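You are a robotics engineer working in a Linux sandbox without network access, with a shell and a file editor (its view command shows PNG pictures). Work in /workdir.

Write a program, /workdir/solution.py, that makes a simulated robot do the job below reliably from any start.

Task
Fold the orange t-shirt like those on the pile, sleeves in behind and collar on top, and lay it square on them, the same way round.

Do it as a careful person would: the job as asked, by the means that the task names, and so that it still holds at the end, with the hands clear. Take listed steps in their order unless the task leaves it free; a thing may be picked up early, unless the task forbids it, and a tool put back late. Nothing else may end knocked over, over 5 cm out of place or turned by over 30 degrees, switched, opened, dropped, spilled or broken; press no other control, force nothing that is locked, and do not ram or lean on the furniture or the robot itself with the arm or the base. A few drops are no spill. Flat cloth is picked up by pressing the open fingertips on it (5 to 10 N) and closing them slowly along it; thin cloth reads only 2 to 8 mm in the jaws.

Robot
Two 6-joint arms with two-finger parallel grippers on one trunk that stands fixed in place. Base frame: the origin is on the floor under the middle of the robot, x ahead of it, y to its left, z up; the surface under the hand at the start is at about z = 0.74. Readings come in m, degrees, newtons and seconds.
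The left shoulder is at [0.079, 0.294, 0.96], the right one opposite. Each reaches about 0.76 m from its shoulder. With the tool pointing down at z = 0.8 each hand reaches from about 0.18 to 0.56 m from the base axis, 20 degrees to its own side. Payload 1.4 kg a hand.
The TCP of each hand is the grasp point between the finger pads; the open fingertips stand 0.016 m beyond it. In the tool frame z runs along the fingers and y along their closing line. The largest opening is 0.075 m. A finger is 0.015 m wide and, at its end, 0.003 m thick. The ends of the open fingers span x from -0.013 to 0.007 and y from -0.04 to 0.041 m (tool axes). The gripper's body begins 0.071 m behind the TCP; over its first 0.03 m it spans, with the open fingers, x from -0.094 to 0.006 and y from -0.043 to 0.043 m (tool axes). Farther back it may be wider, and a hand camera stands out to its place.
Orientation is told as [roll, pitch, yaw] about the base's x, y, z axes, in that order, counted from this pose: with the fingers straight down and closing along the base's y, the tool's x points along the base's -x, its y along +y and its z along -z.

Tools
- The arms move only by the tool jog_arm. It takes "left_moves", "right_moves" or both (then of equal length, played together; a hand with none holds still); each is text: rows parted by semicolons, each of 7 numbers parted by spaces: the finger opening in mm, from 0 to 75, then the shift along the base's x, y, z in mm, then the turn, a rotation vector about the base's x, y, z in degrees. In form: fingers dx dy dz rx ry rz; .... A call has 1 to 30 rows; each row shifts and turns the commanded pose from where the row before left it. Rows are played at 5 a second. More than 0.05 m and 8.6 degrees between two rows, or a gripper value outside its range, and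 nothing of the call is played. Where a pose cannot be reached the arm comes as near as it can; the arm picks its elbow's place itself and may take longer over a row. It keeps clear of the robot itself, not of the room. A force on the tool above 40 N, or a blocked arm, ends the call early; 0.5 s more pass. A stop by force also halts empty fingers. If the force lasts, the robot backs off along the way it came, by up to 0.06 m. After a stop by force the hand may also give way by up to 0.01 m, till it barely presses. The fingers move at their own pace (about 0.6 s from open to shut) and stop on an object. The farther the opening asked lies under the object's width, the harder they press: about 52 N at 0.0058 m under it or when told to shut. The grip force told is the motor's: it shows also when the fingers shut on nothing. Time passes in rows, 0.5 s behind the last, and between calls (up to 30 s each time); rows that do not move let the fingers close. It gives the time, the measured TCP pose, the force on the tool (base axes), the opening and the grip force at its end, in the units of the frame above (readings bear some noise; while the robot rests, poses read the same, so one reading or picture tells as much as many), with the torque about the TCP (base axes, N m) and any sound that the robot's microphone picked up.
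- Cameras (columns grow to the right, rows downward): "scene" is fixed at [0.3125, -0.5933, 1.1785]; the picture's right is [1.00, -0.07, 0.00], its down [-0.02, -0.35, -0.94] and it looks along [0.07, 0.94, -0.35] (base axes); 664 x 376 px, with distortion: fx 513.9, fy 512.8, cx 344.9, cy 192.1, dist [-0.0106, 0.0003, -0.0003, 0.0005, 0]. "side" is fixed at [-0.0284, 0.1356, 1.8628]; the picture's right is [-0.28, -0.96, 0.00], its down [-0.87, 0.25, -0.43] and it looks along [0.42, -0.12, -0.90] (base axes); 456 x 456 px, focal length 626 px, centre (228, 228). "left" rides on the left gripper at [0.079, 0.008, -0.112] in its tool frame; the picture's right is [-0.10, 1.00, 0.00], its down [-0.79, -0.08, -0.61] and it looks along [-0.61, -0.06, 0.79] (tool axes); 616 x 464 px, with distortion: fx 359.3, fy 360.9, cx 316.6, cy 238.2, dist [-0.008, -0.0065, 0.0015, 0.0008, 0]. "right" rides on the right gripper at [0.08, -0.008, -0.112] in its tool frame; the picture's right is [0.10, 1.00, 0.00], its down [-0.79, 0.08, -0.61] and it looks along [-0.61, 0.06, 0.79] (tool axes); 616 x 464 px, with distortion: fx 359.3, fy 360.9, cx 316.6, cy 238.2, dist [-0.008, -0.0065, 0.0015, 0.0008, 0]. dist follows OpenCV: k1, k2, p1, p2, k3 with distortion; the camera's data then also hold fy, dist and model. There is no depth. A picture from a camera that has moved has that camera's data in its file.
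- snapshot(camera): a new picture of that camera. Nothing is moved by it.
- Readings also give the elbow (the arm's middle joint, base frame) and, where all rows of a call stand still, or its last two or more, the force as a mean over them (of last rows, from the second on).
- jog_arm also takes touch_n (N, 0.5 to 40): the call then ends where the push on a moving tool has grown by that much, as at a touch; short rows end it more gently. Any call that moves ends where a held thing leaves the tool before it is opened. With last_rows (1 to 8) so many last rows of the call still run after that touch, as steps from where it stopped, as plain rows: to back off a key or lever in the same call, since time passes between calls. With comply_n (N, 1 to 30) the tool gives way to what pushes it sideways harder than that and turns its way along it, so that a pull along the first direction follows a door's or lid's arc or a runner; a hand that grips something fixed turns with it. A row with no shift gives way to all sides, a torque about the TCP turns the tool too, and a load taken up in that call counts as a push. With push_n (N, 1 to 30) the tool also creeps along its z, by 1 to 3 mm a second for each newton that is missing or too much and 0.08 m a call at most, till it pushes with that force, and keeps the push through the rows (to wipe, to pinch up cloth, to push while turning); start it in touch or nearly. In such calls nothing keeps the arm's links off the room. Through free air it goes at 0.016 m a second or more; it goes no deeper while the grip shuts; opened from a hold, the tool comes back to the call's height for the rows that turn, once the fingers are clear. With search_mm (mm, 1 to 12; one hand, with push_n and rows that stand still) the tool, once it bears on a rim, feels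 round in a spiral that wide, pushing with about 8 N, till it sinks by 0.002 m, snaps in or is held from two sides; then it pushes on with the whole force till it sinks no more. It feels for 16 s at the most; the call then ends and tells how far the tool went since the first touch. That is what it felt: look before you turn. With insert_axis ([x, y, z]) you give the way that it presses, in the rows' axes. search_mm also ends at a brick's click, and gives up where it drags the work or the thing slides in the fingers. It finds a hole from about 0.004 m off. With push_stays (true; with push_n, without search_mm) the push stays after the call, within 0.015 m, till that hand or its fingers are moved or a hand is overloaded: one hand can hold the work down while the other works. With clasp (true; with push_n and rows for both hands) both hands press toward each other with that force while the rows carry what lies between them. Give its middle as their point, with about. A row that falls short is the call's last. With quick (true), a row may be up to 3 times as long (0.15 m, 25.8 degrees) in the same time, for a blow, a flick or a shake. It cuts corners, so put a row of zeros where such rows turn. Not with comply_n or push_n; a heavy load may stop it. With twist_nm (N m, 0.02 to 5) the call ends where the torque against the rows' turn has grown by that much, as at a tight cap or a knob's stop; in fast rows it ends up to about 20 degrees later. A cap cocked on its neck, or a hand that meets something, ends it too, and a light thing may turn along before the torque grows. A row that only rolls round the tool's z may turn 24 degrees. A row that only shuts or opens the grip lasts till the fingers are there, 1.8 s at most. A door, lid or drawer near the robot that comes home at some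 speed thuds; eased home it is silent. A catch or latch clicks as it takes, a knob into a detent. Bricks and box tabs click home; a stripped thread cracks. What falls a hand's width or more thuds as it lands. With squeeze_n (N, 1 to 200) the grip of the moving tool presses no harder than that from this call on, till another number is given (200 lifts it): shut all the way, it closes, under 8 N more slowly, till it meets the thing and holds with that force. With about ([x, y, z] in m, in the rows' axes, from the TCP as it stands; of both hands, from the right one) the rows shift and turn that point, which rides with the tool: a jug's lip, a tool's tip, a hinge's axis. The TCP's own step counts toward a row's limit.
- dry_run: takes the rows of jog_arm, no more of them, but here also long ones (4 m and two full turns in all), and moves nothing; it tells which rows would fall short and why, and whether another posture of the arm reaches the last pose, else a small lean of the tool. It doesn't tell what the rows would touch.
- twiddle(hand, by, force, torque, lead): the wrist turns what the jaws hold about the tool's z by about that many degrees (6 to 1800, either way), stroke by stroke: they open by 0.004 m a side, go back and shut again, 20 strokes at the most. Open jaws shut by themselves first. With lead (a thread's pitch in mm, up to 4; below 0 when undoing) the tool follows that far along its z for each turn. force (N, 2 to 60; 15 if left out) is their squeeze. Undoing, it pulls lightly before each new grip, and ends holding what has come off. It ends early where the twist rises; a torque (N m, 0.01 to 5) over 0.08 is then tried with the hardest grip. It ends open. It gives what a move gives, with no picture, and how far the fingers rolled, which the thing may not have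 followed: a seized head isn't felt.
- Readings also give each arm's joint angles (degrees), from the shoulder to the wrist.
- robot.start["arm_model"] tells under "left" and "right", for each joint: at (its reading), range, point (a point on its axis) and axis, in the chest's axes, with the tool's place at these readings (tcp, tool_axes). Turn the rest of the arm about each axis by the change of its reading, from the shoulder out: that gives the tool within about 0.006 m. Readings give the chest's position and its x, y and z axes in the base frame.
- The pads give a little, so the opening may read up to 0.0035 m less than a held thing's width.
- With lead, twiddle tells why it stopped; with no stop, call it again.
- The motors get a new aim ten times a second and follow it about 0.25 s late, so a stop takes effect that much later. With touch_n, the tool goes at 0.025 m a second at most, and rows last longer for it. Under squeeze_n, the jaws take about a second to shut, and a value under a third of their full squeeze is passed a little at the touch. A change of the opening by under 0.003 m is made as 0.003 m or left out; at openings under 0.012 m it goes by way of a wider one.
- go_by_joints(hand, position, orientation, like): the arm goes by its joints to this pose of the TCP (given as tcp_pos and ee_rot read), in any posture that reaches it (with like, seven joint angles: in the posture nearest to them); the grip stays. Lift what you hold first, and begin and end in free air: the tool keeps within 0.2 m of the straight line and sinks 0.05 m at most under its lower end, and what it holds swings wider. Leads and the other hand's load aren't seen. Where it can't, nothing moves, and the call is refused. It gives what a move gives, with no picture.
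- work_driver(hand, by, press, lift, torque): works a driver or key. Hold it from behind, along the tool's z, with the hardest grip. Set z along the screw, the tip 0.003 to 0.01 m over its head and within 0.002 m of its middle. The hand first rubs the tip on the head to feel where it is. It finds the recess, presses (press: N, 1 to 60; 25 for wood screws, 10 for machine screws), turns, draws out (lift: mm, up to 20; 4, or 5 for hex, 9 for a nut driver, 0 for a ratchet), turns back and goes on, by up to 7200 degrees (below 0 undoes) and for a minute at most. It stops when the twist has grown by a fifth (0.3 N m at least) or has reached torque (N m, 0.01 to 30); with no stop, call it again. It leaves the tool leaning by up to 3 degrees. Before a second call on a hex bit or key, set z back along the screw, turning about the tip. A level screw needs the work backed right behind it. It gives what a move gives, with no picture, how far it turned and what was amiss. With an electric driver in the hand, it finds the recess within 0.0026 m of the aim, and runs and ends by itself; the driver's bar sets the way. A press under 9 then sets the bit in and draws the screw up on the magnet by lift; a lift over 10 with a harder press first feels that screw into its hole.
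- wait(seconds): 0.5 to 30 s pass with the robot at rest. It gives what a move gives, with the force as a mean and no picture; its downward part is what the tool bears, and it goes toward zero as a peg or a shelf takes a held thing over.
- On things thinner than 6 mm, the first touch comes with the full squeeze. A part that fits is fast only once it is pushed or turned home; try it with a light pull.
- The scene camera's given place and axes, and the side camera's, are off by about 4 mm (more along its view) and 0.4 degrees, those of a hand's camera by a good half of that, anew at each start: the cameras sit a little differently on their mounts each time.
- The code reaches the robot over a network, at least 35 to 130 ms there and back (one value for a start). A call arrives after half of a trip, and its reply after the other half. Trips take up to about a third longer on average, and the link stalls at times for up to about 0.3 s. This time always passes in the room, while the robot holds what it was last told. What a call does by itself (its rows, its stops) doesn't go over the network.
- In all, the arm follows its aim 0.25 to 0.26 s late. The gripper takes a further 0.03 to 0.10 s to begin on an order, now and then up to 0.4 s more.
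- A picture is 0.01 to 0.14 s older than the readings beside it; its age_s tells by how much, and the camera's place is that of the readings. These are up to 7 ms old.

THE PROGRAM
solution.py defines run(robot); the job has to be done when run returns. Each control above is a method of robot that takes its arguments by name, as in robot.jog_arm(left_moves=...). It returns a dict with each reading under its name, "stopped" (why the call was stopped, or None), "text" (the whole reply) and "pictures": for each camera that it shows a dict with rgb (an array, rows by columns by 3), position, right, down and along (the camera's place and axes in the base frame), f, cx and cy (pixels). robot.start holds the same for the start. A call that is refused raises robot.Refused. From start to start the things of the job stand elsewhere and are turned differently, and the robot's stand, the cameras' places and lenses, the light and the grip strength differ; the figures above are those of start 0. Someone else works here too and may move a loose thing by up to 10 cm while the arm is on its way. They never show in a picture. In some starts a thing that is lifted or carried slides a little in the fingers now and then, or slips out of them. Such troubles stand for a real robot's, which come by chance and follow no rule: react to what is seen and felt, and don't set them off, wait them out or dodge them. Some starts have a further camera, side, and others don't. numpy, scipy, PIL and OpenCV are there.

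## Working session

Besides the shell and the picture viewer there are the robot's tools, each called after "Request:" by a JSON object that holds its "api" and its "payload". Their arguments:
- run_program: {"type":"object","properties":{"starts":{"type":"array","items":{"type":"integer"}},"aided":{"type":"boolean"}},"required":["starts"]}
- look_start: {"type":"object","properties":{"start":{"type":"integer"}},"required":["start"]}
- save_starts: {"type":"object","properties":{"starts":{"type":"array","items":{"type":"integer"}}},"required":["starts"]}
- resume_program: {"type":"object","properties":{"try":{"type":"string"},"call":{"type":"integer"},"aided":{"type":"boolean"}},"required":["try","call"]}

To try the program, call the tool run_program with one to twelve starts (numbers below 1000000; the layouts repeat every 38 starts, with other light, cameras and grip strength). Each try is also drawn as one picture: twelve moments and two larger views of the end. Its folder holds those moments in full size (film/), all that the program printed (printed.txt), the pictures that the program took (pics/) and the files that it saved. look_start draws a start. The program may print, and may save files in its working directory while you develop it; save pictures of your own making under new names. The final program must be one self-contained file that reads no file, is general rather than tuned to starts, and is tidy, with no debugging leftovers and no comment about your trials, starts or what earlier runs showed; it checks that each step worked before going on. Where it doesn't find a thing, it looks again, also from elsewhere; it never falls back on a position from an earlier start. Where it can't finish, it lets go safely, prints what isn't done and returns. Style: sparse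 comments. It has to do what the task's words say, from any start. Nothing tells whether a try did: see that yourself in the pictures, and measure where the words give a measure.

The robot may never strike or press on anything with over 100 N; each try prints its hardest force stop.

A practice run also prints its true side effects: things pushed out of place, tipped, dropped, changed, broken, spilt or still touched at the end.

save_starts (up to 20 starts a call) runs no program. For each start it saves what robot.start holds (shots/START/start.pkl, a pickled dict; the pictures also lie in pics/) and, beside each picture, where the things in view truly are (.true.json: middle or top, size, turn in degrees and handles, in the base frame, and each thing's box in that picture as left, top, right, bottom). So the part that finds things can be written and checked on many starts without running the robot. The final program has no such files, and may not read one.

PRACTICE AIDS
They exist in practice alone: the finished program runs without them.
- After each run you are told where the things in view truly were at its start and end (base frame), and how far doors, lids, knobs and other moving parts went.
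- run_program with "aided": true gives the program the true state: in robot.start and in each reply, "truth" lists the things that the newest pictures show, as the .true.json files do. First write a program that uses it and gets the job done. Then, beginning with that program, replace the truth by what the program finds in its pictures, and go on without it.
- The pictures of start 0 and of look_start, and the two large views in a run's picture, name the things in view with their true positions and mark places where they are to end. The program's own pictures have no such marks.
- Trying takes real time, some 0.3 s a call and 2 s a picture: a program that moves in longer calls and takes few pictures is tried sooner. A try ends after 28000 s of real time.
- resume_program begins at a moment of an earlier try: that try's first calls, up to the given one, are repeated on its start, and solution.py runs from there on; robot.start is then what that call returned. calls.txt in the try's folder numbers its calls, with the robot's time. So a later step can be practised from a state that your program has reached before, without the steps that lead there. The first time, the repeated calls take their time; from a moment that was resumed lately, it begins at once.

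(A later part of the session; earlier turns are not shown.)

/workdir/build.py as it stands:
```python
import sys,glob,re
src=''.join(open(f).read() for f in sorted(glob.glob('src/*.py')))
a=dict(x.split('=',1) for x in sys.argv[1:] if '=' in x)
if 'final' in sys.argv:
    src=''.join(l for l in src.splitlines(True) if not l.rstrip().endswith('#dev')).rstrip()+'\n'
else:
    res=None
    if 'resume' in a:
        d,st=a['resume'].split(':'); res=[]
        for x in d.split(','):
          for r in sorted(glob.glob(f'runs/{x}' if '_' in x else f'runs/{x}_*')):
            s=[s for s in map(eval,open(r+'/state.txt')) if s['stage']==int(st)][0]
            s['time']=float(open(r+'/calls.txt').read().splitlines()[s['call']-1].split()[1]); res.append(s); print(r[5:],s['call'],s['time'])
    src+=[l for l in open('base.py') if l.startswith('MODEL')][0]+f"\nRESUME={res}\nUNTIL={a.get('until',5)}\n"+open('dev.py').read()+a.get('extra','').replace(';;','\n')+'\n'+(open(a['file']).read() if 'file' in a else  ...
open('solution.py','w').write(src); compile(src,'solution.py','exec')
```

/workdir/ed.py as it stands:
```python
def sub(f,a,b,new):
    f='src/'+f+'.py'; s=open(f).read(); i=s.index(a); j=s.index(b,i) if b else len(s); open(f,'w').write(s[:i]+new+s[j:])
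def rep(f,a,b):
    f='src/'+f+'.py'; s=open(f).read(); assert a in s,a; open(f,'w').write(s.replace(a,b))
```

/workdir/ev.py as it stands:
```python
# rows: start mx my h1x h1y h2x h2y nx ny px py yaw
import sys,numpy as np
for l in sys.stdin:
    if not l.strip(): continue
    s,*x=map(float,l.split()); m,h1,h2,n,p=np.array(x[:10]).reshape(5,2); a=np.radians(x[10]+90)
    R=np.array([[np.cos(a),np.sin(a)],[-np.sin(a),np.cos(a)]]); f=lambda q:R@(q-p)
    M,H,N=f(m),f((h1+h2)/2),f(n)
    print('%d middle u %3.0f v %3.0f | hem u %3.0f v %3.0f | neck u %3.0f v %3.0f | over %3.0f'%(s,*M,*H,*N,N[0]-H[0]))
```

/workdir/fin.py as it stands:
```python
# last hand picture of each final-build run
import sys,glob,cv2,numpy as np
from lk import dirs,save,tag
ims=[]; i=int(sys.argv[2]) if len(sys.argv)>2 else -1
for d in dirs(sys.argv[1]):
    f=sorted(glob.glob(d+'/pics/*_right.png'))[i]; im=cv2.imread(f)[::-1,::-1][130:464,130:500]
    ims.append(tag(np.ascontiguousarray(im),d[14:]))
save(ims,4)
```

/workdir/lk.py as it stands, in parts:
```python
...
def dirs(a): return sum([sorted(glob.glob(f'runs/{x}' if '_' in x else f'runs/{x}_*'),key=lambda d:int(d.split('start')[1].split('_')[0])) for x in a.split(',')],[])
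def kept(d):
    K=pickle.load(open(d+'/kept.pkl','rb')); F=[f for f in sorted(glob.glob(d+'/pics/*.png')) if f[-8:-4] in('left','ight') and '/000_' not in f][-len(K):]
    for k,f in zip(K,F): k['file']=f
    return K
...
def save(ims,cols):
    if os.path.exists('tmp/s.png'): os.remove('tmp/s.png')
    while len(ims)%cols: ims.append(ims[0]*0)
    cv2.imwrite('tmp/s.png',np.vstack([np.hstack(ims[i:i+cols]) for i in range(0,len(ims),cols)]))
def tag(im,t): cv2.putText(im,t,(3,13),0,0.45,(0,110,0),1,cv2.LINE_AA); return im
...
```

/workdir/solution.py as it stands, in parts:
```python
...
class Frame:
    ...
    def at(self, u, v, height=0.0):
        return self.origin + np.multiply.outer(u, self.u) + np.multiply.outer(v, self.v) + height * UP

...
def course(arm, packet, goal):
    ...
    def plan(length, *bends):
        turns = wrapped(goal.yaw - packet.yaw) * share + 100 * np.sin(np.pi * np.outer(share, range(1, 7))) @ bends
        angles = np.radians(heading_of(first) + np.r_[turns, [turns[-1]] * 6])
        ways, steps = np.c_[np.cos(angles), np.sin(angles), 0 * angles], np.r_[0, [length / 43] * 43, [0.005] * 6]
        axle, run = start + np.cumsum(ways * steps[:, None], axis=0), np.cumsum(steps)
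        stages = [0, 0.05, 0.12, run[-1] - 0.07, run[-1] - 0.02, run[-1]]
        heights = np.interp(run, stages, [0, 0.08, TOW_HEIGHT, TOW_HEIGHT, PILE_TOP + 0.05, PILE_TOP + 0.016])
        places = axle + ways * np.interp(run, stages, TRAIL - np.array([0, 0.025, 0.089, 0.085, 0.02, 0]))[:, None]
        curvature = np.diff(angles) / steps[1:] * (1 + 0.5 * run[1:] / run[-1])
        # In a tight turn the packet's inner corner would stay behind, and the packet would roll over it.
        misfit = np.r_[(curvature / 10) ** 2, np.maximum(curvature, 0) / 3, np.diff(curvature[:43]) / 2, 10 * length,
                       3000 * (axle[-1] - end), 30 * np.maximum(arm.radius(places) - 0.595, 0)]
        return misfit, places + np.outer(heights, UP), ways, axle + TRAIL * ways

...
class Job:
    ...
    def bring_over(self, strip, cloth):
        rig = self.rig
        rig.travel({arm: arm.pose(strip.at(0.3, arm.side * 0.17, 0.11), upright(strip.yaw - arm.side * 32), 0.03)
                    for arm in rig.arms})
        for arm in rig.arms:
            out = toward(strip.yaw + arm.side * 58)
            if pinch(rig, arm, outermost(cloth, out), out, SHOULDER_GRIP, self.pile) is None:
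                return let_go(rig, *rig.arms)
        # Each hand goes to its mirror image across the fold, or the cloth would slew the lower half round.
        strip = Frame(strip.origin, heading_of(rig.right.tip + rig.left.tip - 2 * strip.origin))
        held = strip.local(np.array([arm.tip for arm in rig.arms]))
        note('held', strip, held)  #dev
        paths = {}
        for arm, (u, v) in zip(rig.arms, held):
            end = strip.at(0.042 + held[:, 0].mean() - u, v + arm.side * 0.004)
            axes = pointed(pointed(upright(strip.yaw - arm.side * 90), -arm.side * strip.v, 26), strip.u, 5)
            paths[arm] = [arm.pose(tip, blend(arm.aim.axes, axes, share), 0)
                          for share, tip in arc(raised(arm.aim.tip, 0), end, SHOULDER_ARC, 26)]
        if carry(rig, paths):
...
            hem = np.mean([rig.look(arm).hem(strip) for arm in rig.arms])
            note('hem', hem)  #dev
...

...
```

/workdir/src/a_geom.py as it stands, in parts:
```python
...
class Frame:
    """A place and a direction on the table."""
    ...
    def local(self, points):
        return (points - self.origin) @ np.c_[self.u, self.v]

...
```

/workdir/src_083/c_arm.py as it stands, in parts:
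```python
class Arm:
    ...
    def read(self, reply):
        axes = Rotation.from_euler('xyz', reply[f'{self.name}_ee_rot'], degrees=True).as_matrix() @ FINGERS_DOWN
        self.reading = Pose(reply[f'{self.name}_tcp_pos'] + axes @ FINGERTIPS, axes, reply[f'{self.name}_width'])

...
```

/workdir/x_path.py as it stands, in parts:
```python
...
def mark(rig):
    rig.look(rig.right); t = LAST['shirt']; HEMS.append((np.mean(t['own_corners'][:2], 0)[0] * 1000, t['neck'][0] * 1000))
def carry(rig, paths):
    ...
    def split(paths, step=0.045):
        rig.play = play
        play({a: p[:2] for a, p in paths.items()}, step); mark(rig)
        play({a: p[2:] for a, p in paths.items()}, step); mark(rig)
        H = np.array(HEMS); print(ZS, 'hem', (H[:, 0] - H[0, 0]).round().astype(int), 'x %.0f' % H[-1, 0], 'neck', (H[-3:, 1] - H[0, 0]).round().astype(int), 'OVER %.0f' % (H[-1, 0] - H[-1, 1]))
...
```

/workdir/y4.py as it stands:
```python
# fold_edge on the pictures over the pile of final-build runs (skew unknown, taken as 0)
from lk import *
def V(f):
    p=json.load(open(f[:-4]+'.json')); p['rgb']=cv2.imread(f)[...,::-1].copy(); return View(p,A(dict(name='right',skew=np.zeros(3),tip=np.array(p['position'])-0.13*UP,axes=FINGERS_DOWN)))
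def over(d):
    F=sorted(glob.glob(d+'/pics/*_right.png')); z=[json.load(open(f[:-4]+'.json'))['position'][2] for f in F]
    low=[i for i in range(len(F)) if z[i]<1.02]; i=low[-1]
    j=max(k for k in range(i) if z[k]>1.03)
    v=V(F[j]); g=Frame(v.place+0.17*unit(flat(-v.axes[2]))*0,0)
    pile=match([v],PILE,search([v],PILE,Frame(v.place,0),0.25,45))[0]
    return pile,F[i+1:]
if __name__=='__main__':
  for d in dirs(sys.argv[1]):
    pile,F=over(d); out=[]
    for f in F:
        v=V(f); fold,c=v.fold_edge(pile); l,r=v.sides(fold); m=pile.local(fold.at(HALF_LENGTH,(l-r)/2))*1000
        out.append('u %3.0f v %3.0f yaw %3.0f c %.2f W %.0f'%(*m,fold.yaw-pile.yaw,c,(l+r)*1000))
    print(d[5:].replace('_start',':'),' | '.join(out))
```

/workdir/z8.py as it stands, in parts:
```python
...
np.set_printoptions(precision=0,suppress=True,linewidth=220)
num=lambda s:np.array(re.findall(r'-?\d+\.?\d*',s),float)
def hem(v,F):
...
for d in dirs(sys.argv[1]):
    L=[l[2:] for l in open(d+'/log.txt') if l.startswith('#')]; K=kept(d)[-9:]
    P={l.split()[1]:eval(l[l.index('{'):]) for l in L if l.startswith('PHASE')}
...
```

View /workdir/tmp/s.png

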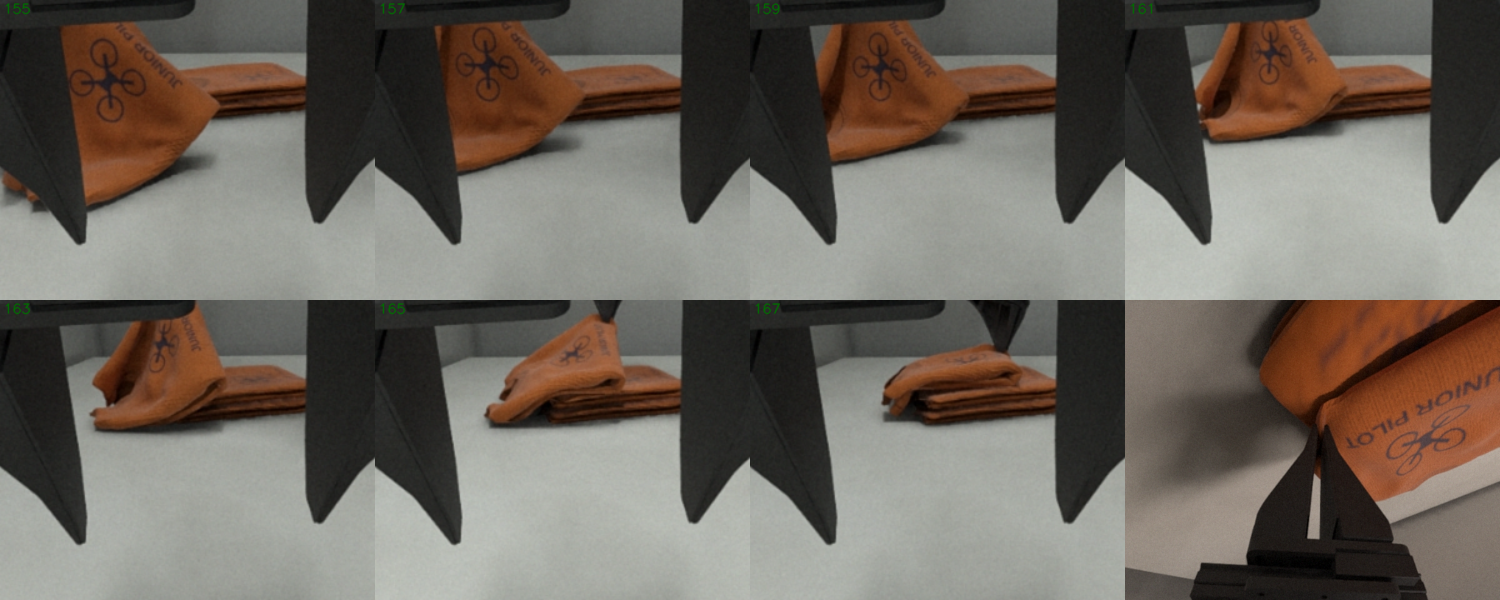

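```bash
cd /workdir && grep -n "TOW_HEIGHT" src_072/*.py src_080/*.py | cut -c1-200; sed -n '/^def course/,/^class/p' src_072/e_job.py; python3 - <<'E'
from lk import *
ims=[]
for d in dirs('092'):
    K=kept(d); st=[eval(l) for l in open(d+'/state.txt')]; c3,c4=st[2]['call'],st[3]['call']
    a=[k for k in K if k['n']==c3][0]; b=[k for k in K if c3<k['n']<=c4 and k['name']=='right'][-3]
    ims.append(tag(cv2.resize(cv2.imread(a['file'])[170:350,20:280],(260,180)),d[14:]))
    ims.append(cv2.resize(cv2.imread(b['file'])[20:330,230:616],(240,180)))
save(ims,6)
E
```

```text
src_072/a_geom.py:50:TOW_HEIGHT = 0.14
src_072/e_job.py:19:        heights = np.interp(run, stages, [0, 0.08, TOW_HEIGHT, TOW_HEIGHT, PILE_TOP + 0.05, PILE_TOP + 0.016])
src_080/a_geom.py:52:TOW_HEIGHT = 0.17
src_080/e_job.py:17:        heights = np.interp(run, stages, [0, 0.08, TOW_HEIGHT, TOW_HEIGHT, PILE_TOP + 0.05, PILE_TOP + 0.016])
def course(arm, packet, goal):
    """The way of a hand that tows a packet by its point LEAD from the table onto the pile.

    The packet follows like a cart with its axle behind the hand, the nearer the higher the hand is.
    Gives the hand's places and headings, and where the point would come to lie if it were dropped.
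    """
    first, last = (toward(frame.yaw + heading_of(LEAD)) for frame in (packet, goal))
    start, end = packet.at(*LEAD) - TRAIL * first, goal.at(*LEAD) - (TRAIL + 0.03) * last
    share = np.linspace(0, 1, 44)[:, None]

    def plan(onward, back):
        axle = ((1 - share)**3 * start + 3 * share * (1 - share)**2 * (start + onward * first)
                + 3 * share**2 * (1 - share) * (end - back * last) + share**3 * end)
        axle = np.vstack([axle, end + np.outer(shares(6) * 0.03, last)])
        ways = np.gradient(axle, axis=0)
        steps = np.linalg.norm(ways, axis=1)
        ways, run = ways / steps[:, None], np.cumsum(steps) - steps[0]
        stages = [0, 0.05, 0.12, run[-1] - 0.07, run[-1] - 0.02, run[-1]]
        heights = np.interp(run, stages, [0, 0.08, TOW_HEIGHT, TOW_HEIGHT, PILE_TOP + 0.05, PILE_TOP + 0.016])
        places = axle + ways * np.interp(run, stages, TRAIL - np.array([0, 0.025, 0.064, 0.06, 0.02, 0]))[:, None]
        curvature = np.linalg.norm(np.gradient(ways, axis=0), axis=1) / steps * (1 + 0.5 * run / run[-1])
        cost = curvature.max() + 60 * max(0, arm.radius(places).max() - 0.57)
        return cost, places + np.outer(heights, UP), ways, axle + TRAIL * ways

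    handles = np.arange(0.06, 0.33, 0.02)
    return min((plan(onward, back) for onward in handles for back in handles), key=lambda choice: choice[0])[1:]


class Job:
```

View /workdir/tmp/s.png

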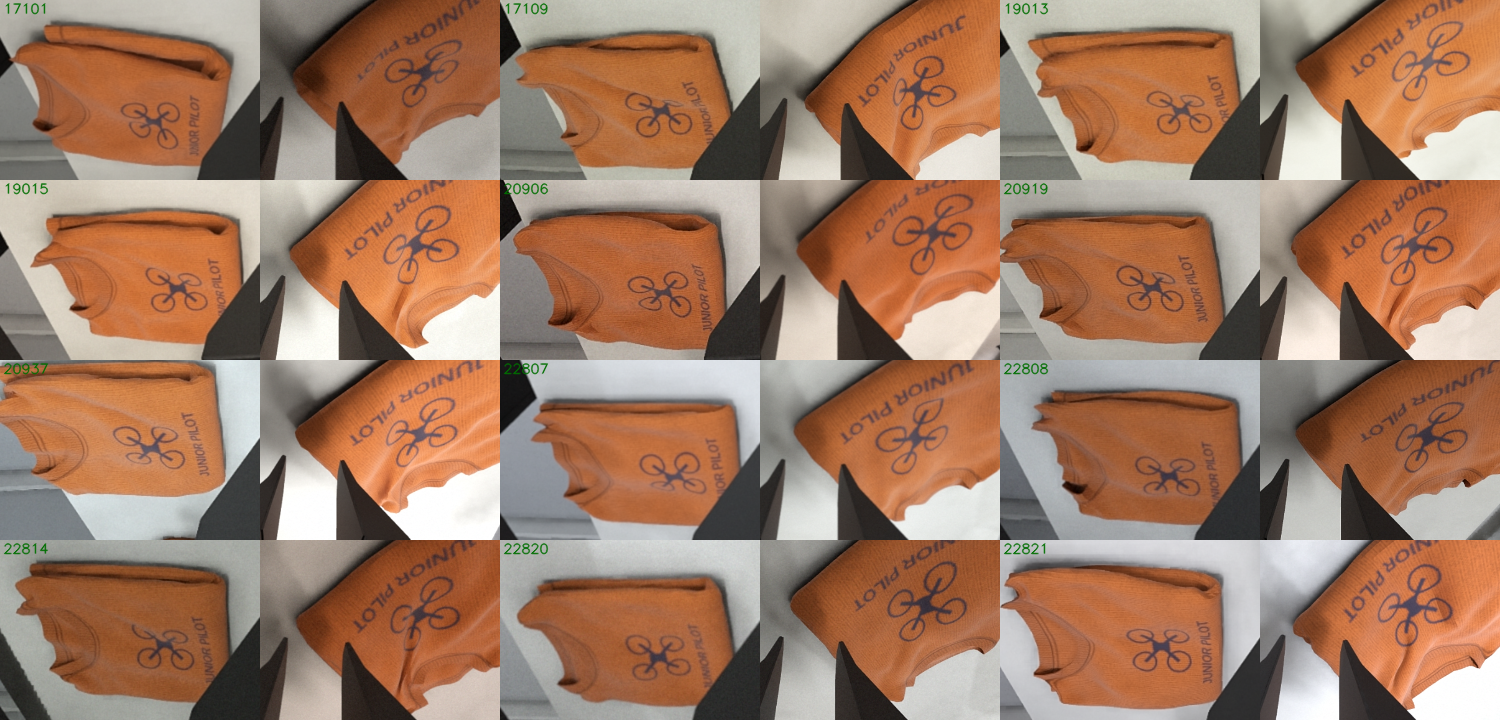

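```bash
cd /workdir && python3 - <<'E'
from ed import *
rep('e_job',"strip.at(0.042 + held","strip.at(0.037 + held")
rep('a_geom',"TOW_HEIGHT = 0.17","TOW_HEIGHT = 0.16")
rep('e_job',"0.089, 0.085","0.081, 0.077")
E
python3 build.py final && awk 'length>120' solution.py; cp solution.py final_094.py; cp -r src src_094; diff final_083.py final_094.py
```

```text
52c52
< TOW_HEIGHT = 0.17
---
> TOW_HEIGHT = 0.16
58a59,60
> # The shoulders come down late, since a layer that is dragged over another takes it along.
> SHOULDER_ARC = [0, 0.049, 0.095, 0.138, 0.165, 0.158, 0.126, 0.086, 0.028]
647,650c649,652
< def arc(start, end, rise, count):
<     """Points that take cloth over its fold, from the table to a height over their end."""
<     apex = 0.38 * np.linalg.norm(end - start)
<     return [(share, start + (end - start) * share + UP * (apex * bow(share) + rise * share)) for share in shares(count)]
---
> def arc(start, end, heights, count):
>     """Points that take cloth over its fold, through heights that are spread evenly along the way."""
>     stages = np.linspace(0, 1, len(heights))
>     return [(share, start + (end - start) * share + UP * np.interp(share, stages, heights)) for share in shares(count)]
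659,660c661,663
<     rise = release[0][1]
<     if carry(rig, {arm: [pose(tip, (lean + 5) * share - 5) for share, tip in arc(held, end, rise, count)]}):
---
>     stages = np.linspace(0, 1, count + 1)
>     heights = 0.38 * np.linalg.norm(end - held) * bow(stages) + release[0][1] * stages
>     if carry(rig, {arm: [pose(tip, (lean + 5) * share - 5) for share, tip in arc(held, end, heights, count)]}):
782c785
<         places = axle + ways * np.interp(run, stages, TRAIL - np.array([0, 0.025, 0.089, 0.085, 0.02, 0]))[:, None]
---
>         places = axle + ways * np.interp(run, stages, TRAIL - np.array([0, 0.025, 0.081, 0.077, 0.02, 0]))[:, None]
948c951
<             end = strip.at(0.036 + held[:, 0].mean() - u, v + arm.side * 0.004)
---
>             end = strip.at(0.037 + held[:, 0].mean() - u, v + arm.side * 0.004)
951c954
<                           for share, tip in arc(raised(arm.aim.tip, 0), end, 0.028, 26)]
---
>                           for share, tip in arc(raised(arm.aim.tip, 0), end, SHOULDER_ARC, 26)]
953c956
<             # The lower half slides along a little, so the last of the way goes by where the hem now is.
---
>             # Pinching shifts the lower half a little, so the last of the way goes by where the hem now is.
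955c958
<             rig.play({arm: lay_shoulder(arm, np.clip(0.018 - 0.8 * hem, 0, 0.033), -strip.u) for arm in rig.arms})
---
>             rig.play({arm: lay_shoulder(arm, np.clip(0.016 - 0.8 * hem, 0, 0.03), -strip.u) for arm in rig.arms})
```

Request:
{"api": "run_program", "payload": {"starts": [24700,24701,24706,24707,24708,24711,24713,24714,24722,24723,24724,24737]}}

```text
start 24700: the program ran to its end; ended at 245 s after 144 calls; force stops 0; side effects: none; picture: runs/094_start24700/film.png
truly, at the start (base frame, m): orange t-shirt middle [0.538, 0.072, 0.742], its own corners (two of the hem, then the upper outer ends) [[0.327, -0.119, 0.742], [0.289, 0.211, 0.742], [0.624, 0.336, 0.743], [0.68, -0.166, 0.743]], the middle of its top edge [0.74, 0.095, 0.742], 100% lying open; folded orange t-shirt middle [0.42, -0.393, 0.771], turned -118.0 degrees; folded orange t-shirt middle [0.428, -0.389, 0.75], turned -120.0 degrees
truly, at the end (base frame, m): orange t-shirt middle [0.411, -0.389, 0.793], its own corners (two of the hem, then the upper outer ends) [[0.494, -0.413, 0.791], [0.47, -0.438, 0.79], [0.449, -0.375, 0.791], [0.436, -0.442, 0.795]], the middle of its top edge [0.515, -0.438, 0.783], 29% lying open; folded orange t-shirt middle [0.421, -0.394, 0.771], turned -118.0 degrees; folded orange t-shirt middle [0.429, -0.39, 0.75], turned -120.0 degrees

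start 24701: the program ran to its end; ended at 257 s after 158 calls; force stops 0; side effects: none; picture: runs/094_start24701/film.png
truly, at the start (base frame, m): orange t-shirt middle [0.514, 0.113, 0.742], its own corners (two of the hem, then the upper outer ends) [[0.315, -0.091, 0.742], [0.257, 0.237, 0.742], [0.584, 0.382, 0.743], [0.671, -0.116, 0.743]], the middle of its top edge [0.714, 0.148, 0.742], 100% lying open; folded orange t-shirt middle [0.421, -0.3, 0.771], turned -105.0 degrees; folded orange t-shirt middle [0.431, -0.3, 0.75], turned -108.0 degrees
truly, at the end (base frame, m): orange t-shirt middle [0.416, -0.301, 0.793], its own corners (two of the hem, then the upper outer ends) [[0.503, -0.306, 0.79], [0.495, -0.341, 0.791], [0.454, -0.272, 0.79], [0.425, -0.323, 0.799]], the middle of its top edge [0.53, -0.33, 0.783], 29% lying open; folded orange t-shirt middle [0.426, -0.302, 0.771], turned -104.0 degrees; folded orange t-shirt middle [0.434, -0.301, 0.75], turned -107.0 degrees

start 24706: the program ran to its end; ended at 246 s after 145 calls; force stops 0; side effects: none; picture: runs/094_start24706/film.png
truly, at the start (base frame, m): orange t-shirt middle [0.546, -0.097, 0.742], its own corners (two of the hem, then the upper outer ends) [[0.371, -0.323, 0.742], [0.277, -0.003, 0.742], [0.584, 0.177, 0.743], [0.728, -0.307, 0.743]], the middle of its top edge [0.74, -0.04, 0.742], 100% lying open; folded orange t-shirt middle [0.511, -0.57, 0.771], turned -114.0 degrees; folded orange t-shirt middle [0.52, -0.565, 0.75], turned -116.0 degrees
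truly, at the end (base frame, m): orange t-shirt middle [0.506, -0.566, 0.793], its own corners (two of the hem, then the upper outer ends) [[0.602, -0.589, 0.791], [0.588, -0.622, 0.791], [0.536, -0.543, 0.791], [0.517, -0.602, 0.796]], the middle of its top edge [0.601, -0.623, 0.784], 27% lying open; folded orange t-shirt middle [0.513, -0.571, 0.771], turned -114.0 degrees; folded orange t-shirt middle [0.522, -0.566, 0.75], turned -117.0 degrees

start 24707: the program ran to its end; ended at 246 s after 149 calls; force stops 0; side effects: none; picture: runs/094_start24707/film.png
truly, at the start (base frame, m): orange t-shirt middle [0.523, -0.089, 0.742], its own corners (two of the hem, then the upper outer ends) [[0.347, -0.314, 0.742], [0.254, 0.006, 0.742], [0.563, 0.185, 0.743], [0.703, -0.3, 0.743]], the middle of its top edge [0.718, -0.033, 0.742], 100% lying open; folded orange t-shirt middle [0.501, -0.569, 0.771], turned -75.0 degrees; folded orange t-shirt middle [0.511, -0.557, 0.75], turned -77.0 degrees
truly, at the end (base frame, m): orange t-shirt middle [0.495, -0.566, 0.793], its own corners (two of the hem, then the upper outer ends) [[0.58, -0.516, 0.79], [0.589, -0.556, 0.79], [0.517, -0.539, 0.786], [0.519, -0.581, 0.797]], the middle of its top edge [0.601, -0.546, 0.789], 29% lying open; folded orange t-shirt middle [0.502, -0.569, 0.771], turned -74.0 degrees; folded orange t-shirt middle [0.512, -0.557, 0.75], turned -77.0 degrees

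start 24708: the program ran to its end; ended at 250 s after 142 calls; force stops 0; side effects: none; picture: runs/094_start24708/film.png
truly, at the start (base frame, m): orange t-shirt middle [0.487, 0.027, 0.742], its own corners (two of the hem, then the upper outer ends) [[0.33, -0.211, 0.742], [0.211, 0.1, 0.742], [0.503, 0.303, 0.743], [0.684, -0.168, 0.743]], the middle of its top edge [0.676, 0.1, 0.742], 100% lying open; folded orange t-shirt middle [0.48, -0.455, 0.771], turned -118.0 degrees; folded orange t-shirt middle [0.489, -0.451, 0.75], turned -121.0 degrees
truly, at the end (base frame, m): orange t-shirt middle [0.477, -0.451, 0.793], its own corners (two of the hem, then the upper outer ends) [[0.578, -0.47, 0.79], [0.56, -0.508, 0.791], [0.517, -0.425, 0.789], [0.479, -0.503, 0.797]], the middle of its top edge [0.57, -0.507, 0.791], 27% lying open; folded orange t-shirt middle [0.483, -0.457, 0.771], turned -118.0 degrees; folded orange t-shirt middle [0.491, -0.453, 0.75], turned -121.0 degrees

start 24711: the program ran to its end; ended at 264 s after 153 calls; force stops 0; side effects: none; picture: runs/094_start24711/film.png
truly, at the start (base frame, m): orange t-shirt middle [0.531, 0.111, 0.742], its own corners (two of the hem, then the upper outer ends) [[0.354, -0.113, 0.742], [0.263, 0.207, 0.742], [0.572, 0.385, 0.743], [0.71, -0.101, 0.743]], the middle of its top edge [0.726, 0.166, 0.742], 100% lying open; folded orange t-shirt middle [0.474, -0.38, 0.771], turned -112.0 degrees; folded orange t-shirt middle [0.483, -0.376, 0.75], turned -115.0 degrees
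truly, at the end (base frame, m): orange t-shirt middle [0.477, -0.378, 0.793], its own corners (two of the hem, then the upper outer ends) [[0.57, -0.4, 0.79], [0.554, -0.439, 0.791], [0.51, -0.397, 0.786], [0.499, -0.412, 0.798]], the middle of its top edge [0.579, -0.413, 0.79], 29% lying open; folded orange t-shirt middle [0.479, -0.383, 0.771], turned -112.0 degrees; folded orange t-shirt middle [0.487, -0.378, 0.75], turned -114.0 degrees

start 24713: the program ran to its end; ended at 274 s after 165 calls; force stops 0; side effects: none; picture: runs/094_start24713/film.png
truly, at the start (base frame, m): orange t-shirt middle [0.474, 0.11, 0.742], its own corners (two of the hem, then the upper outer ends) [[0.248, -0.064, 0.742], [0.237, 0.269, 0.742], [0.581, 0.366, 0.743], [0.597, -0.138, 0.743]], the middle of its top edge [0.677, 0.117, 0.742], 100% lying open; folded orange t-shirt middle [0.47, -0.344, 0.771], turned -79.0 degrees; folded orange t-shirt middle [0.481, -0.332, 0.75], turned -82.0 degrees
truly, at the end (base frame, m): orange t-shirt middle [0.456, -0.345, 0.794], its own corners (two of the hem, then the upper outer ends) [[0.555, -0.31, 0.791], [0.554, -0.335, 0.79], [0.431, -0.378, 0.79], [0.503, -0.371, 0.806]], the middle of its top edge [0.556, -0.33, 0.794], 26% lying open; folded orange t-shirt middle [0.474, -0.344, 0.771], turned -80.0 degrees; folded orange t-shirt middle [0.484, -0.332, 0.75], turned -82.0 degrees

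start 24714: the program ran to its end; ended at 251 s after 154 calls; force stops 0; side effects: none; picture: runs/094_start24714/film.png
truly, at the start (base frame, m): orange t-shirt middle [0.456, -0.115, 0.742], its own corners (two of the hem, then the upper outer ends) [[0.226, -0.283, 0.742], [0.223, 0.05, 0.742], [0.569, 0.138, 0.743], [0.573, -0.366, 0.743]], the middle of its top edge [0.659, -0.114, 0.742], 100% lying open; folded orange t-shirt middle [0.435, -0.554, 0.771], turned -66.0 degrees; folded orange t-shirt middle [0.442, -0.547, 0.75], turned -69.0 degrees
truly, at the end (base frame, m): orange t-shirt middle [0.425, -0.552, 0.794], its own corners (two of the hem, then the upper outer ends) [[0.501, -0.493, 0.79], [0.514, -0.524, 0.79], [0.436, -0.524, 0.788], [0.406, -0.549, 0.787]], the middle of its top edge [0.523, -0.506, 0.788], 29% lying open; folded orange t-shirt middle [0.436, -0.554, 0.771], turned -66.0 degrees; folded orange t-shirt middle [0.443, -0.547, 0.75], turned -69.0 degrees

start 24722: the program ran to its end; ended at 252 s after 151 calls; force stops 0; side effects: none; picture: runs/094_start24722/film.png
truly, at the start (base frame, m): orange t-shirt middle [0.51, -0.018, 0.742], its own corners (two of the hem, then the upper outer ends) [[0.264, -0.161, 0.742], [0.296, 0.17, 0.742], [0.648, 0.223, 0.743], [0.6, -0.28, 0.743]], the middle of its top edge [0.712, -0.037, 0.742], 100% lying open; folded orange t-shirt middle [0.506, -0.468, 0.771], turned -90.0 degrees
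truly, at the end (base frame, m): orange t-shirt middle [0.501, -0.469, 0.793], its own corners (two of the hem, then the upper outer ends) [[0.593, -0.454, 0.79], [0.592, -0.487, 0.79], [0.544, -0.451, 0.788], [0.534, -0.503, 0.795]], the middle of its top edge [0.605, -0.47, 0.789], 26% lying open; folded orange t-shirt middle [0.508, -0.468, 0.771], turned -90.0 degrees; folded orange t-shirt middle [0.519, -0.465, 0.75], turned -92.0 degrees

start 24723: the program ran to its end; ended at 240 s after 147 calls; force stops 0; side effects: none; picture: runs/094_start24723/film.png
truly, at the start (base frame, m): orange t-shirt middle [0.528, -0.036, 0.742], its own corners (two of the hem, then the upper outer ends) [[0.306, -0.215, 0.742], [0.288, 0.118, 0.742], [0.628, 0.222, 0.743], [0.657, -0.281, 0.743]], the middle of its top edge [0.731, -0.024, 0.742], 100% lying open; folded orange t-shirt middle [0.408, -0.416, 0.771], turned -103.0 degrees; folded orange t-shirt middle [0.418, -0.416, 0.75], turned -106.0 degrees
truly, at the end (base frame, m): orange t-shirt middle [0.399, -0.418, 0.794], its own corners (two of the hem, then the upper outer ends) [[0.498, -0.432, 0.79], [0.486, -0.46, 0.79], [0.431, -0.375, 0.791], [0.409, -0.458, 0.798]], the middle of its top edge [0.498, -0.448, 0.792], 26% lying open; folded orange t-shirt middle [0.409, -0.416, 0.771], turned -103.0 degrees; folded orange t-shirt middle [0.419, -0.417, 0.75], turned -106.0 degrees

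start 24724: the program ran to its end; ended at 256 s after 156 calls; force stops 0; side effects: none; picture: runs/094_start24724/film.png
truly, at the start (base frame, m): orange t-shirt middle [0.531, -0.07, 0.742], its own corners (two of the hem, then the upper outer ends) [[0.321, -0.263, 0.742], [0.281, 0.067, 0.742], [0.615, 0.194, 0.743], [0.675, -0.307, 0.743]], the middle of its top edge [0.732, -0.046, 0.742], 100% lying open; folded orange t-shirt middle [0.447, -0.489, 0.771], turned -109.0 degrees; folded orange t-shirt middle [0.456, -0.487, 0.75], turned -111.0 degrees
truly, at the end (base frame, m): orange t-shirt middle [0.442, -0.483, 0.793], its own corners (two of the hem, then the upper outer ends) [[0.549, -0.506, 0.792], [0.531, -0.533, 0.79], [0.458, -0.472, 0.788], [0.428, -0.484, 0.796]], the middle of its top edge [0.54, -0.513, 0.793], 27% lying open; folded orange t-shirt middle [0.448, -0.49, 0.771], turned -109.0 degrees; folded orange t-shirt middle [0.457, -0.487, 0.75], turned -111.0 degrees

start 24737: the program ran to its end; ended at 279 s after 164 calls; force stops 0; side effects: none; picture: runs/094_start24737/film.png
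truly, at the start (base frame, m): orange t-shirt middle [0.55, 0.126, 0.742], its own corners (two of the hem, then the upper outer ends) [[0.345, -0.072, 0.742], [0.297, 0.257, 0.742], [0.627, 0.392, 0.743], [0.7, -0.107, 0.743]], the middle of its top edge [0.751, 0.155, 0.742], 100% lying open; folded orange t-shirt middle [0.452, -0.298, 0.771], turned -99.0 degrees; folded orange t-shirt middle [0.462, -0.301, 0.75], turned -101.0 degrees
truly, at the end (base frame, m): orange t-shirt middle [0.443, -0.303, 0.793], its own corners (two of the hem, then the upper outer ends) [[0.554, -0.291, 0.79], [0.544, -0.338, 0.791], [0.418, -0.346, 0.791], [0.442, -0.331, 0.801]], the middle of its top edge [0.543, -0.332, 0.794], 28% lying open; folded orange t-shirt middle [0.455, -0.299, 0.771], turned -98.0 degrees; folded orange t-shirt middle [0.465, -0.302, 0.75], turned -101.0 degrees
```

```bash
cd /workdir && cat runs/094_*/printed.txt; python3 fin.py 094; python3 ev.py <<'E'
24700 411 -389 494 -413 470 -438 515 -438 421 -394 -118
24701 416 -301 503 -306 495 -341 530 -330 426 -302 -104
24706 506 -566 602 -589 588 -622 601 -623 513 -571 -114
24707 495 -566 580 -516 589 -556 601 -546 502 -569 -74
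24708 477 -451 578 -470 560 -508 570 -507 483 -457 -118
24711 477 -378 570 -400 554 -439 579 -413 479 -383 -112
24713 456 -345 555 -310 554 -335 556 -330 474 -344 -80
24714 425 -552 501 -493 514 -524 523 -506 436 -554 -66
24722 501 -469 593 -454 592 -487 605 -470 508 -468 -90
24723 399 -418 498 -432 486 -460 498 -448 409 -416 -103
24724 442 -483 549 -506 531 -533 540 -513 448 -490 -109
24737 443 -303 554 -291 544 -338 543 -332 455 -299 -98
E
python3 y4.py 094
```

```text
24700 middle u -11 v  -0 | hem u  69 v   1 | neck u 104 v   5 | over  35
24701 middle u -10 v  -1 | hem u  76 v  -3 | neck u 108 v  -2 | over  32
24706 middle u  -8 v   2 | hem u  89 v   2 | neck u 102 v -12 | over  13
24707 middle u  -6 v   5 | hem u  88 v   9 | neck u 102 v  -5 | over  13
24708 middle u  -8 v   2 | hem u  91 v  12 | neck u 100 v  -3 | over   9
24711 middle u  -4 v   4 | hem u  91 v  -3 | neck u 104 v  10 | over  13
24713 middle u -18 v   2 | hem u  83 v   7 | neck u  83 v  -0 | over   0
24714 middle u  -9 v   6 | hem u  84 v  12 | neck u  99 v   8 | over  15
24722 middle u  -7 v  -1 | hem u  84 v  -2 | neck u  97 v  -2 | over  12
24723 middle u  -9 v  -4 | hem u  88 v -11 | neck u  94 v -11 | over   6
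24724 middle u  -8 v   5 | hem u  97 v   2 | neck u  94 v   8 | over  -2
24737 middle u -11 v  -6 | hem u  95 v  -2 | neck u  92 v -20 | over  -4
094:24700 u  21 v -11 yaw  -6 c 0.32 W 198 | u -19 v  -1 yaw  -0 c 0.15 W 194
094:24701 u  23 v  -3 yaw   0 c 0.36 W 196 | u -15 v  -5 yaw  -2 c 0.13 W 191
094:24706 u  28 v  -5 yaw  -4 c 0.27 W 200 | u -13 v  -0 yaw  -1 c 0.13 W 194
094:24707 u  29 v -25 yaw -10 c 0.36 W 199 | u  -8 v   1 yaw   2 c 0.22 W 204
094:24708 u  28 v  -0 yaw  -0 c 0.24 W 186 | u  -5 v  -3 yaw  -0 c 0.19 W 182
094:24711 u  19 v  -9 yaw  -6 c 0.30 W 206 | u   0 v   1 yaw  -1 c 0.23 W 205
094:24713 u  26 v   3 yaw  -8 c 0.37 W 188 | u -14 v   3 yaw  -0 c 0.14 W 182
094:24714 u  27 v -16 yaw  -8 c 0.38 W 200 | u  -9 v   2 yaw   4 c 0.22 W 201
094:24722 u  33 v  -9 yaw  -8 c 0.36 W 194 | u -15 v   2 yaw  -1 c 0.13 W 184
094:24723 u  27 v  10 yaw  -2 c 0.31 W 184 | u  -8 v  -5 yaw  -2 c 0.18 W 187
094:24724 u  29 v  -4 yaw  -8 c 0.31 W 188 | u  -5 v   0 yaw  -1 c 0.22 W 188
094:24737 u  25 v  10 yaw  -2 c 0.35 W 196 | u  -7 v  -7 yaw  -1 c 0.29 W 192
```

View /workdir/tmp/s.png

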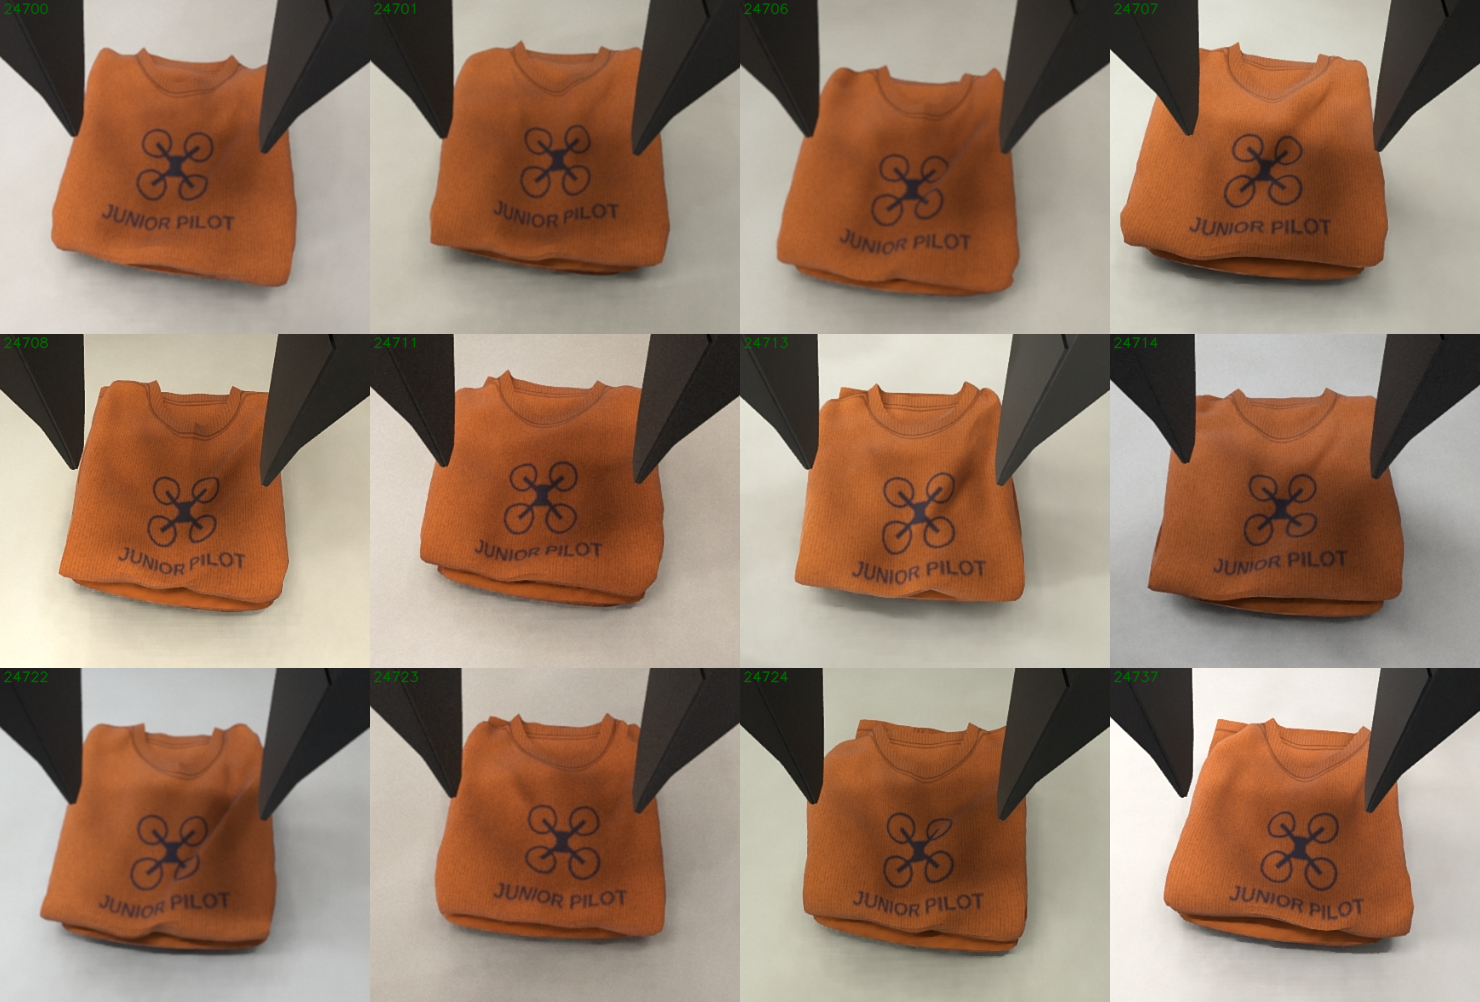

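```bash
cd /workdir && cat > z7.py <<'E'
from lk import *
import re
np.set_printoptions(precision=0,suppress=True,linewidth=220)
num=lambda s:np.array(re.findall(r'-?\d+\.?\d*',s),float)
R=[]
for d in dirs(sys.argv[1]):
    A=open(d+'/log.txt').read().splitlines(); L=[l[2:] for l in A if l.startswith('#')]; K=kept(d)
    S={int(l.split()[1]):eval(l[l.index('{'):]) for l in L if l.startswith('STAGE')}
    calls={int(l.split()[1]):int(l.split()[3]) for l in L if l.startswith('STAGE')}
    H=num([l for l in L if l.startswith('held')][-1]); F=Frame(np.r_[H[:2],0],H[2]); U=lambda p:F.local(np.array(p))[...,0]*1000
    k=[k for k in K if calls[2]<k['n']<=calls[3]]; sh=lambda k:[t for t in k['truth'] if 'own_corners' in t][0]
    # ... corner r, peek r, corner l, peek l, hem r, hem l, survey r, survey l
    c0,pl,hm,en=sh(k[-8]),sh(k[-5]),sh(k[-4]),sh(k[-1])
    hem=lambda t:U(t['own_corners'][:2]).mean(); fold=lambda t:U(t['corners']).max()
    rel=[l for l in A if 'bring_over fold_half' in l][-2:]; 
    hx=[k[-4]['tip'],k[-3]['tip']]
    edge=num([l for l in L if l.startswith('edge')][-1])[0]
    mh=num([l for l in L if l.startswith('hem')][-1])[0]*1000
    r=np.r_[hem(en)-U(en['neck']),H[0]*1000,edge*1000,hem(c0),U(c0['neck']),(H[3]+H[5])*500,hem(hm),mh,U(hx).mean(),np.mean(hx,0)[2]*1000-740,U(hm['neck']),fold(hm),hem(en),U(en['neck']),fold(en),np.sort(U(en['corners']))[2]]
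    R.append(r); print(d[5:].replace('_start',':').ljust(10),'over',r[:1],'x0 edge',r[1:3],'hem neck held',r[3:6],'| hem meas hand z neck fold',r[6:12],'| hem neck fold',r[12:])
R=np.array(R); print(R.mean(0),R.std(0),sep='\n'); print(np.round(np.corrcoef(R.T)[0]*100))
E
python3 z7.py 092; python3 z7.py 082
```

```text
092:17101  over [42.] x0 edge [252. 230.] hem neck held [ 14. 415. 412.] | hem meas hand z neck fold [ 25.   7.  43.  36.  60. 200.] | hem neck fold [ 23. -19. 201. 182.]
092:17109  over [26.] x0 edge [242. 223.] hem neck held [ 17. 424. 411.] | hem meas hand z neck fold [ 24.  -3.  47.  36.  73. 203.] | hem neck fold [ 16.  -9. 196. 193.]
092:19013  over [6.] x0 edge [248. 221.] hem neck held [ 16. 425. 420.] | hem meas hand z neck fold [ 23.   5.  48.  36.  68. 217.] | hem neck fold [ 16.  10. 212. 205.]
092:19015  over [20.] x0 edge [223. 176.] hem neck held [ 13. 426. 416.] | hem meas hand z neck fold [ 25.  12.  43.  35.  64. 214.] | hem neck fold [ 23.   2. 214. 200.]
092:20906  over [15.] x0 edge [233. 225.] hem neck held [  8. 426. 414.] | hem meas hand z neck fold [ 14.   1.  43.  35.  60. 203.] | hem neck fold [  6.  -9. 192. 185.]
092:20919  over [13.] x0 edge [228. 172.] hem neck held [ 12. 429. 413.] | hem meas hand z neck fold [ 10.  -3.  44.  36.  61. 197.] | hem neck fold [  1. -13. 191. 184.]
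092:20937  over [14.] x0 edge [285. 276.] hem neck held [ 16. 435. 412.] | hem meas hand z neck fold [ 11.   8.  47.  35.  65. 201.] | hem neck fold [  8.  -5. 201. 193.]
092:22807  over [14.] x0 edge [224. 225.] hem neck held [ 17. 430. 420.] | hem meas hand z neck fold [ 23.   3.  44.  35.  66. 206.] | hem neck fold [ 17.   2. 206. 203.]
092:22808  over [24.] x0 edge [227. 171.] hem neck held [ 17. 436. 424.] | hem meas hand z neck fold [ 28.  13.  46.  36.  63. 213.] | hem neck fold [ 27.   3. 214. 207.]
092:22814  over [19.] x0 edge [234. 190.] hem neck held [ 17. 429. 415.] | hem meas hand z neck fold [ 18.   3.  43.  35.  58. 205.] | hem neck fold [ 10.  -9. 197. 195.]
092:22820  over [30.] x0 edge [228. 170.] hem neck held [ 14. 428. 420.] | hem meas hand z neck fold [ 20.  10.  43.  34.  58. 198.] | hem neck fold [ 18. -12. 197. 191.]
092:22821  over [11.] x0 edge [228. 177.] hem neck held [ 17. 421. 416.] | hem meas hand z neck fold [ 21.   1.  44.  35.  52. 208.] | hem neck fold [ 14.   4. 203. 198.]
[ 19. 238. 205.  15. 427. 416.  20.   5.  45.  35.  62. 205.  15.  -5. 202. 195.]
[ 9. 17. 32.  3.  5.  4.  5.  5.  2.  1.  5.  6.  7.  8.  8.  8.]
[100.   0.  -6.  -1. -38. -15.  42.  32. -45.  17.  -4. -40.  52. -67. -12. -43.]
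082:4568   over [22.] x0 edge [232. 178.] hem neck held [ 16. 428. 416.] | hem meas hand z neck fold [ 18.   3.  39.  34.  47. 204.] | hem neck fold [ 13.  -9. 200. 184.]
082:4587   over [24.] x0 edge [230. 163.] hem neck held [ 11. 422. 403.] | hem meas hand z neck fold [ 14.   1.  39.  35.  64. 198.] | hem neck fold [  9. -14. 194. 189.]
082:4597   over [22.] x0 edge [274. 268.] hem neck held [ 17. 422. 414.] | hem meas hand z neck fold [ 10.  -3.  39.  33.  54. 188.] | hem neck fold [  5. -17. 185. 184.]
082:7626   over [13.] x0 edge [233. 225.] hem neck held [ 19. 431. 420.] | hem meas hand z neck fold [ 11.   1.  42.  35.  50. 203.] | hem neck fold [  3. -10. 192. 192.]
082:13311  over [20.] x0 edge [232. 226.] hem neck held [  5. 426. 424.] | hem meas hand z neck fold [  8.   2.  39.  34.  63. 192.] | hem neck fold [  7. -13. 192. 191.]
082:17101  over [10.] x0 edge [243. 231.] hem neck held [ 13. 418. 414.] | hem meas hand z neck fold [ 22.   6.  40.  33.  37. 206.] | hem neck fold [ 19.   9. 207. 200.]
082:17109  over [14.] x0 edge [244. 223.] hem neck held [ 15. 428. 410.] | hem meas hand z neck fold [ 18.  -6.  41.  33.  59. 208.] | hem neck fold [  7.  -7. 197. 188.]
082:19006  over [15.] x0 edge [230. 216.] hem neck held [ 16. 429. 421.] | hem meas hand z neck fold [ 23.   6.  39.  34.  56. 211.] | hem neck fold [ 20.   5. 210. 203.]
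082:19013  over [2.] x0 edge [243. 222.] hem neck held [ 15. 422. 419.] | hem meas hand z neck fold [ 10.  -8.  40.  35.  54. 205.] | hem neck fold [ -2.  -3. 193. 192.]
082:19015  over [-7.] x0 edge [230. 175.] hem neck held [ 12. 424. 412.] | hem meas hand z neck fold [ -5. -17.  40.  34.  56. 193.] | hem neck fold [-27. -20. 172. 162.]
082:19019  over [21.] x0 edge [235. 172.] hem neck held [ 15. 425. 412.] | hem meas hand z neck fold [ 20.   3.  39.  36.  56. 203.] | hem neck fold [ 15.  -6. 200. 198.]
082:19032  over [-4.] x0 edge [226. 175.] hem neck held [ 10. 425. 414.] | hem meas hand z neck fold [ -3. -18.  39.  34.  56. 201.] | hem neck fold [-23. -19. 182. 162.]
[ 13. 238. 206.  14. 425. 415.  12.  -2.  40.  34.  54. 201.   4.  -9. 194. 187.]
[10. 12. 31.  4.  4.  5.  9.  8.  1.  1.  7.  7. 14.  9. 10. 13.]
[100.  27.  17.  15.  13.  -6.  68.  80. -18.  -2.  14.  -6.  80.  17.  54.  62.]
```

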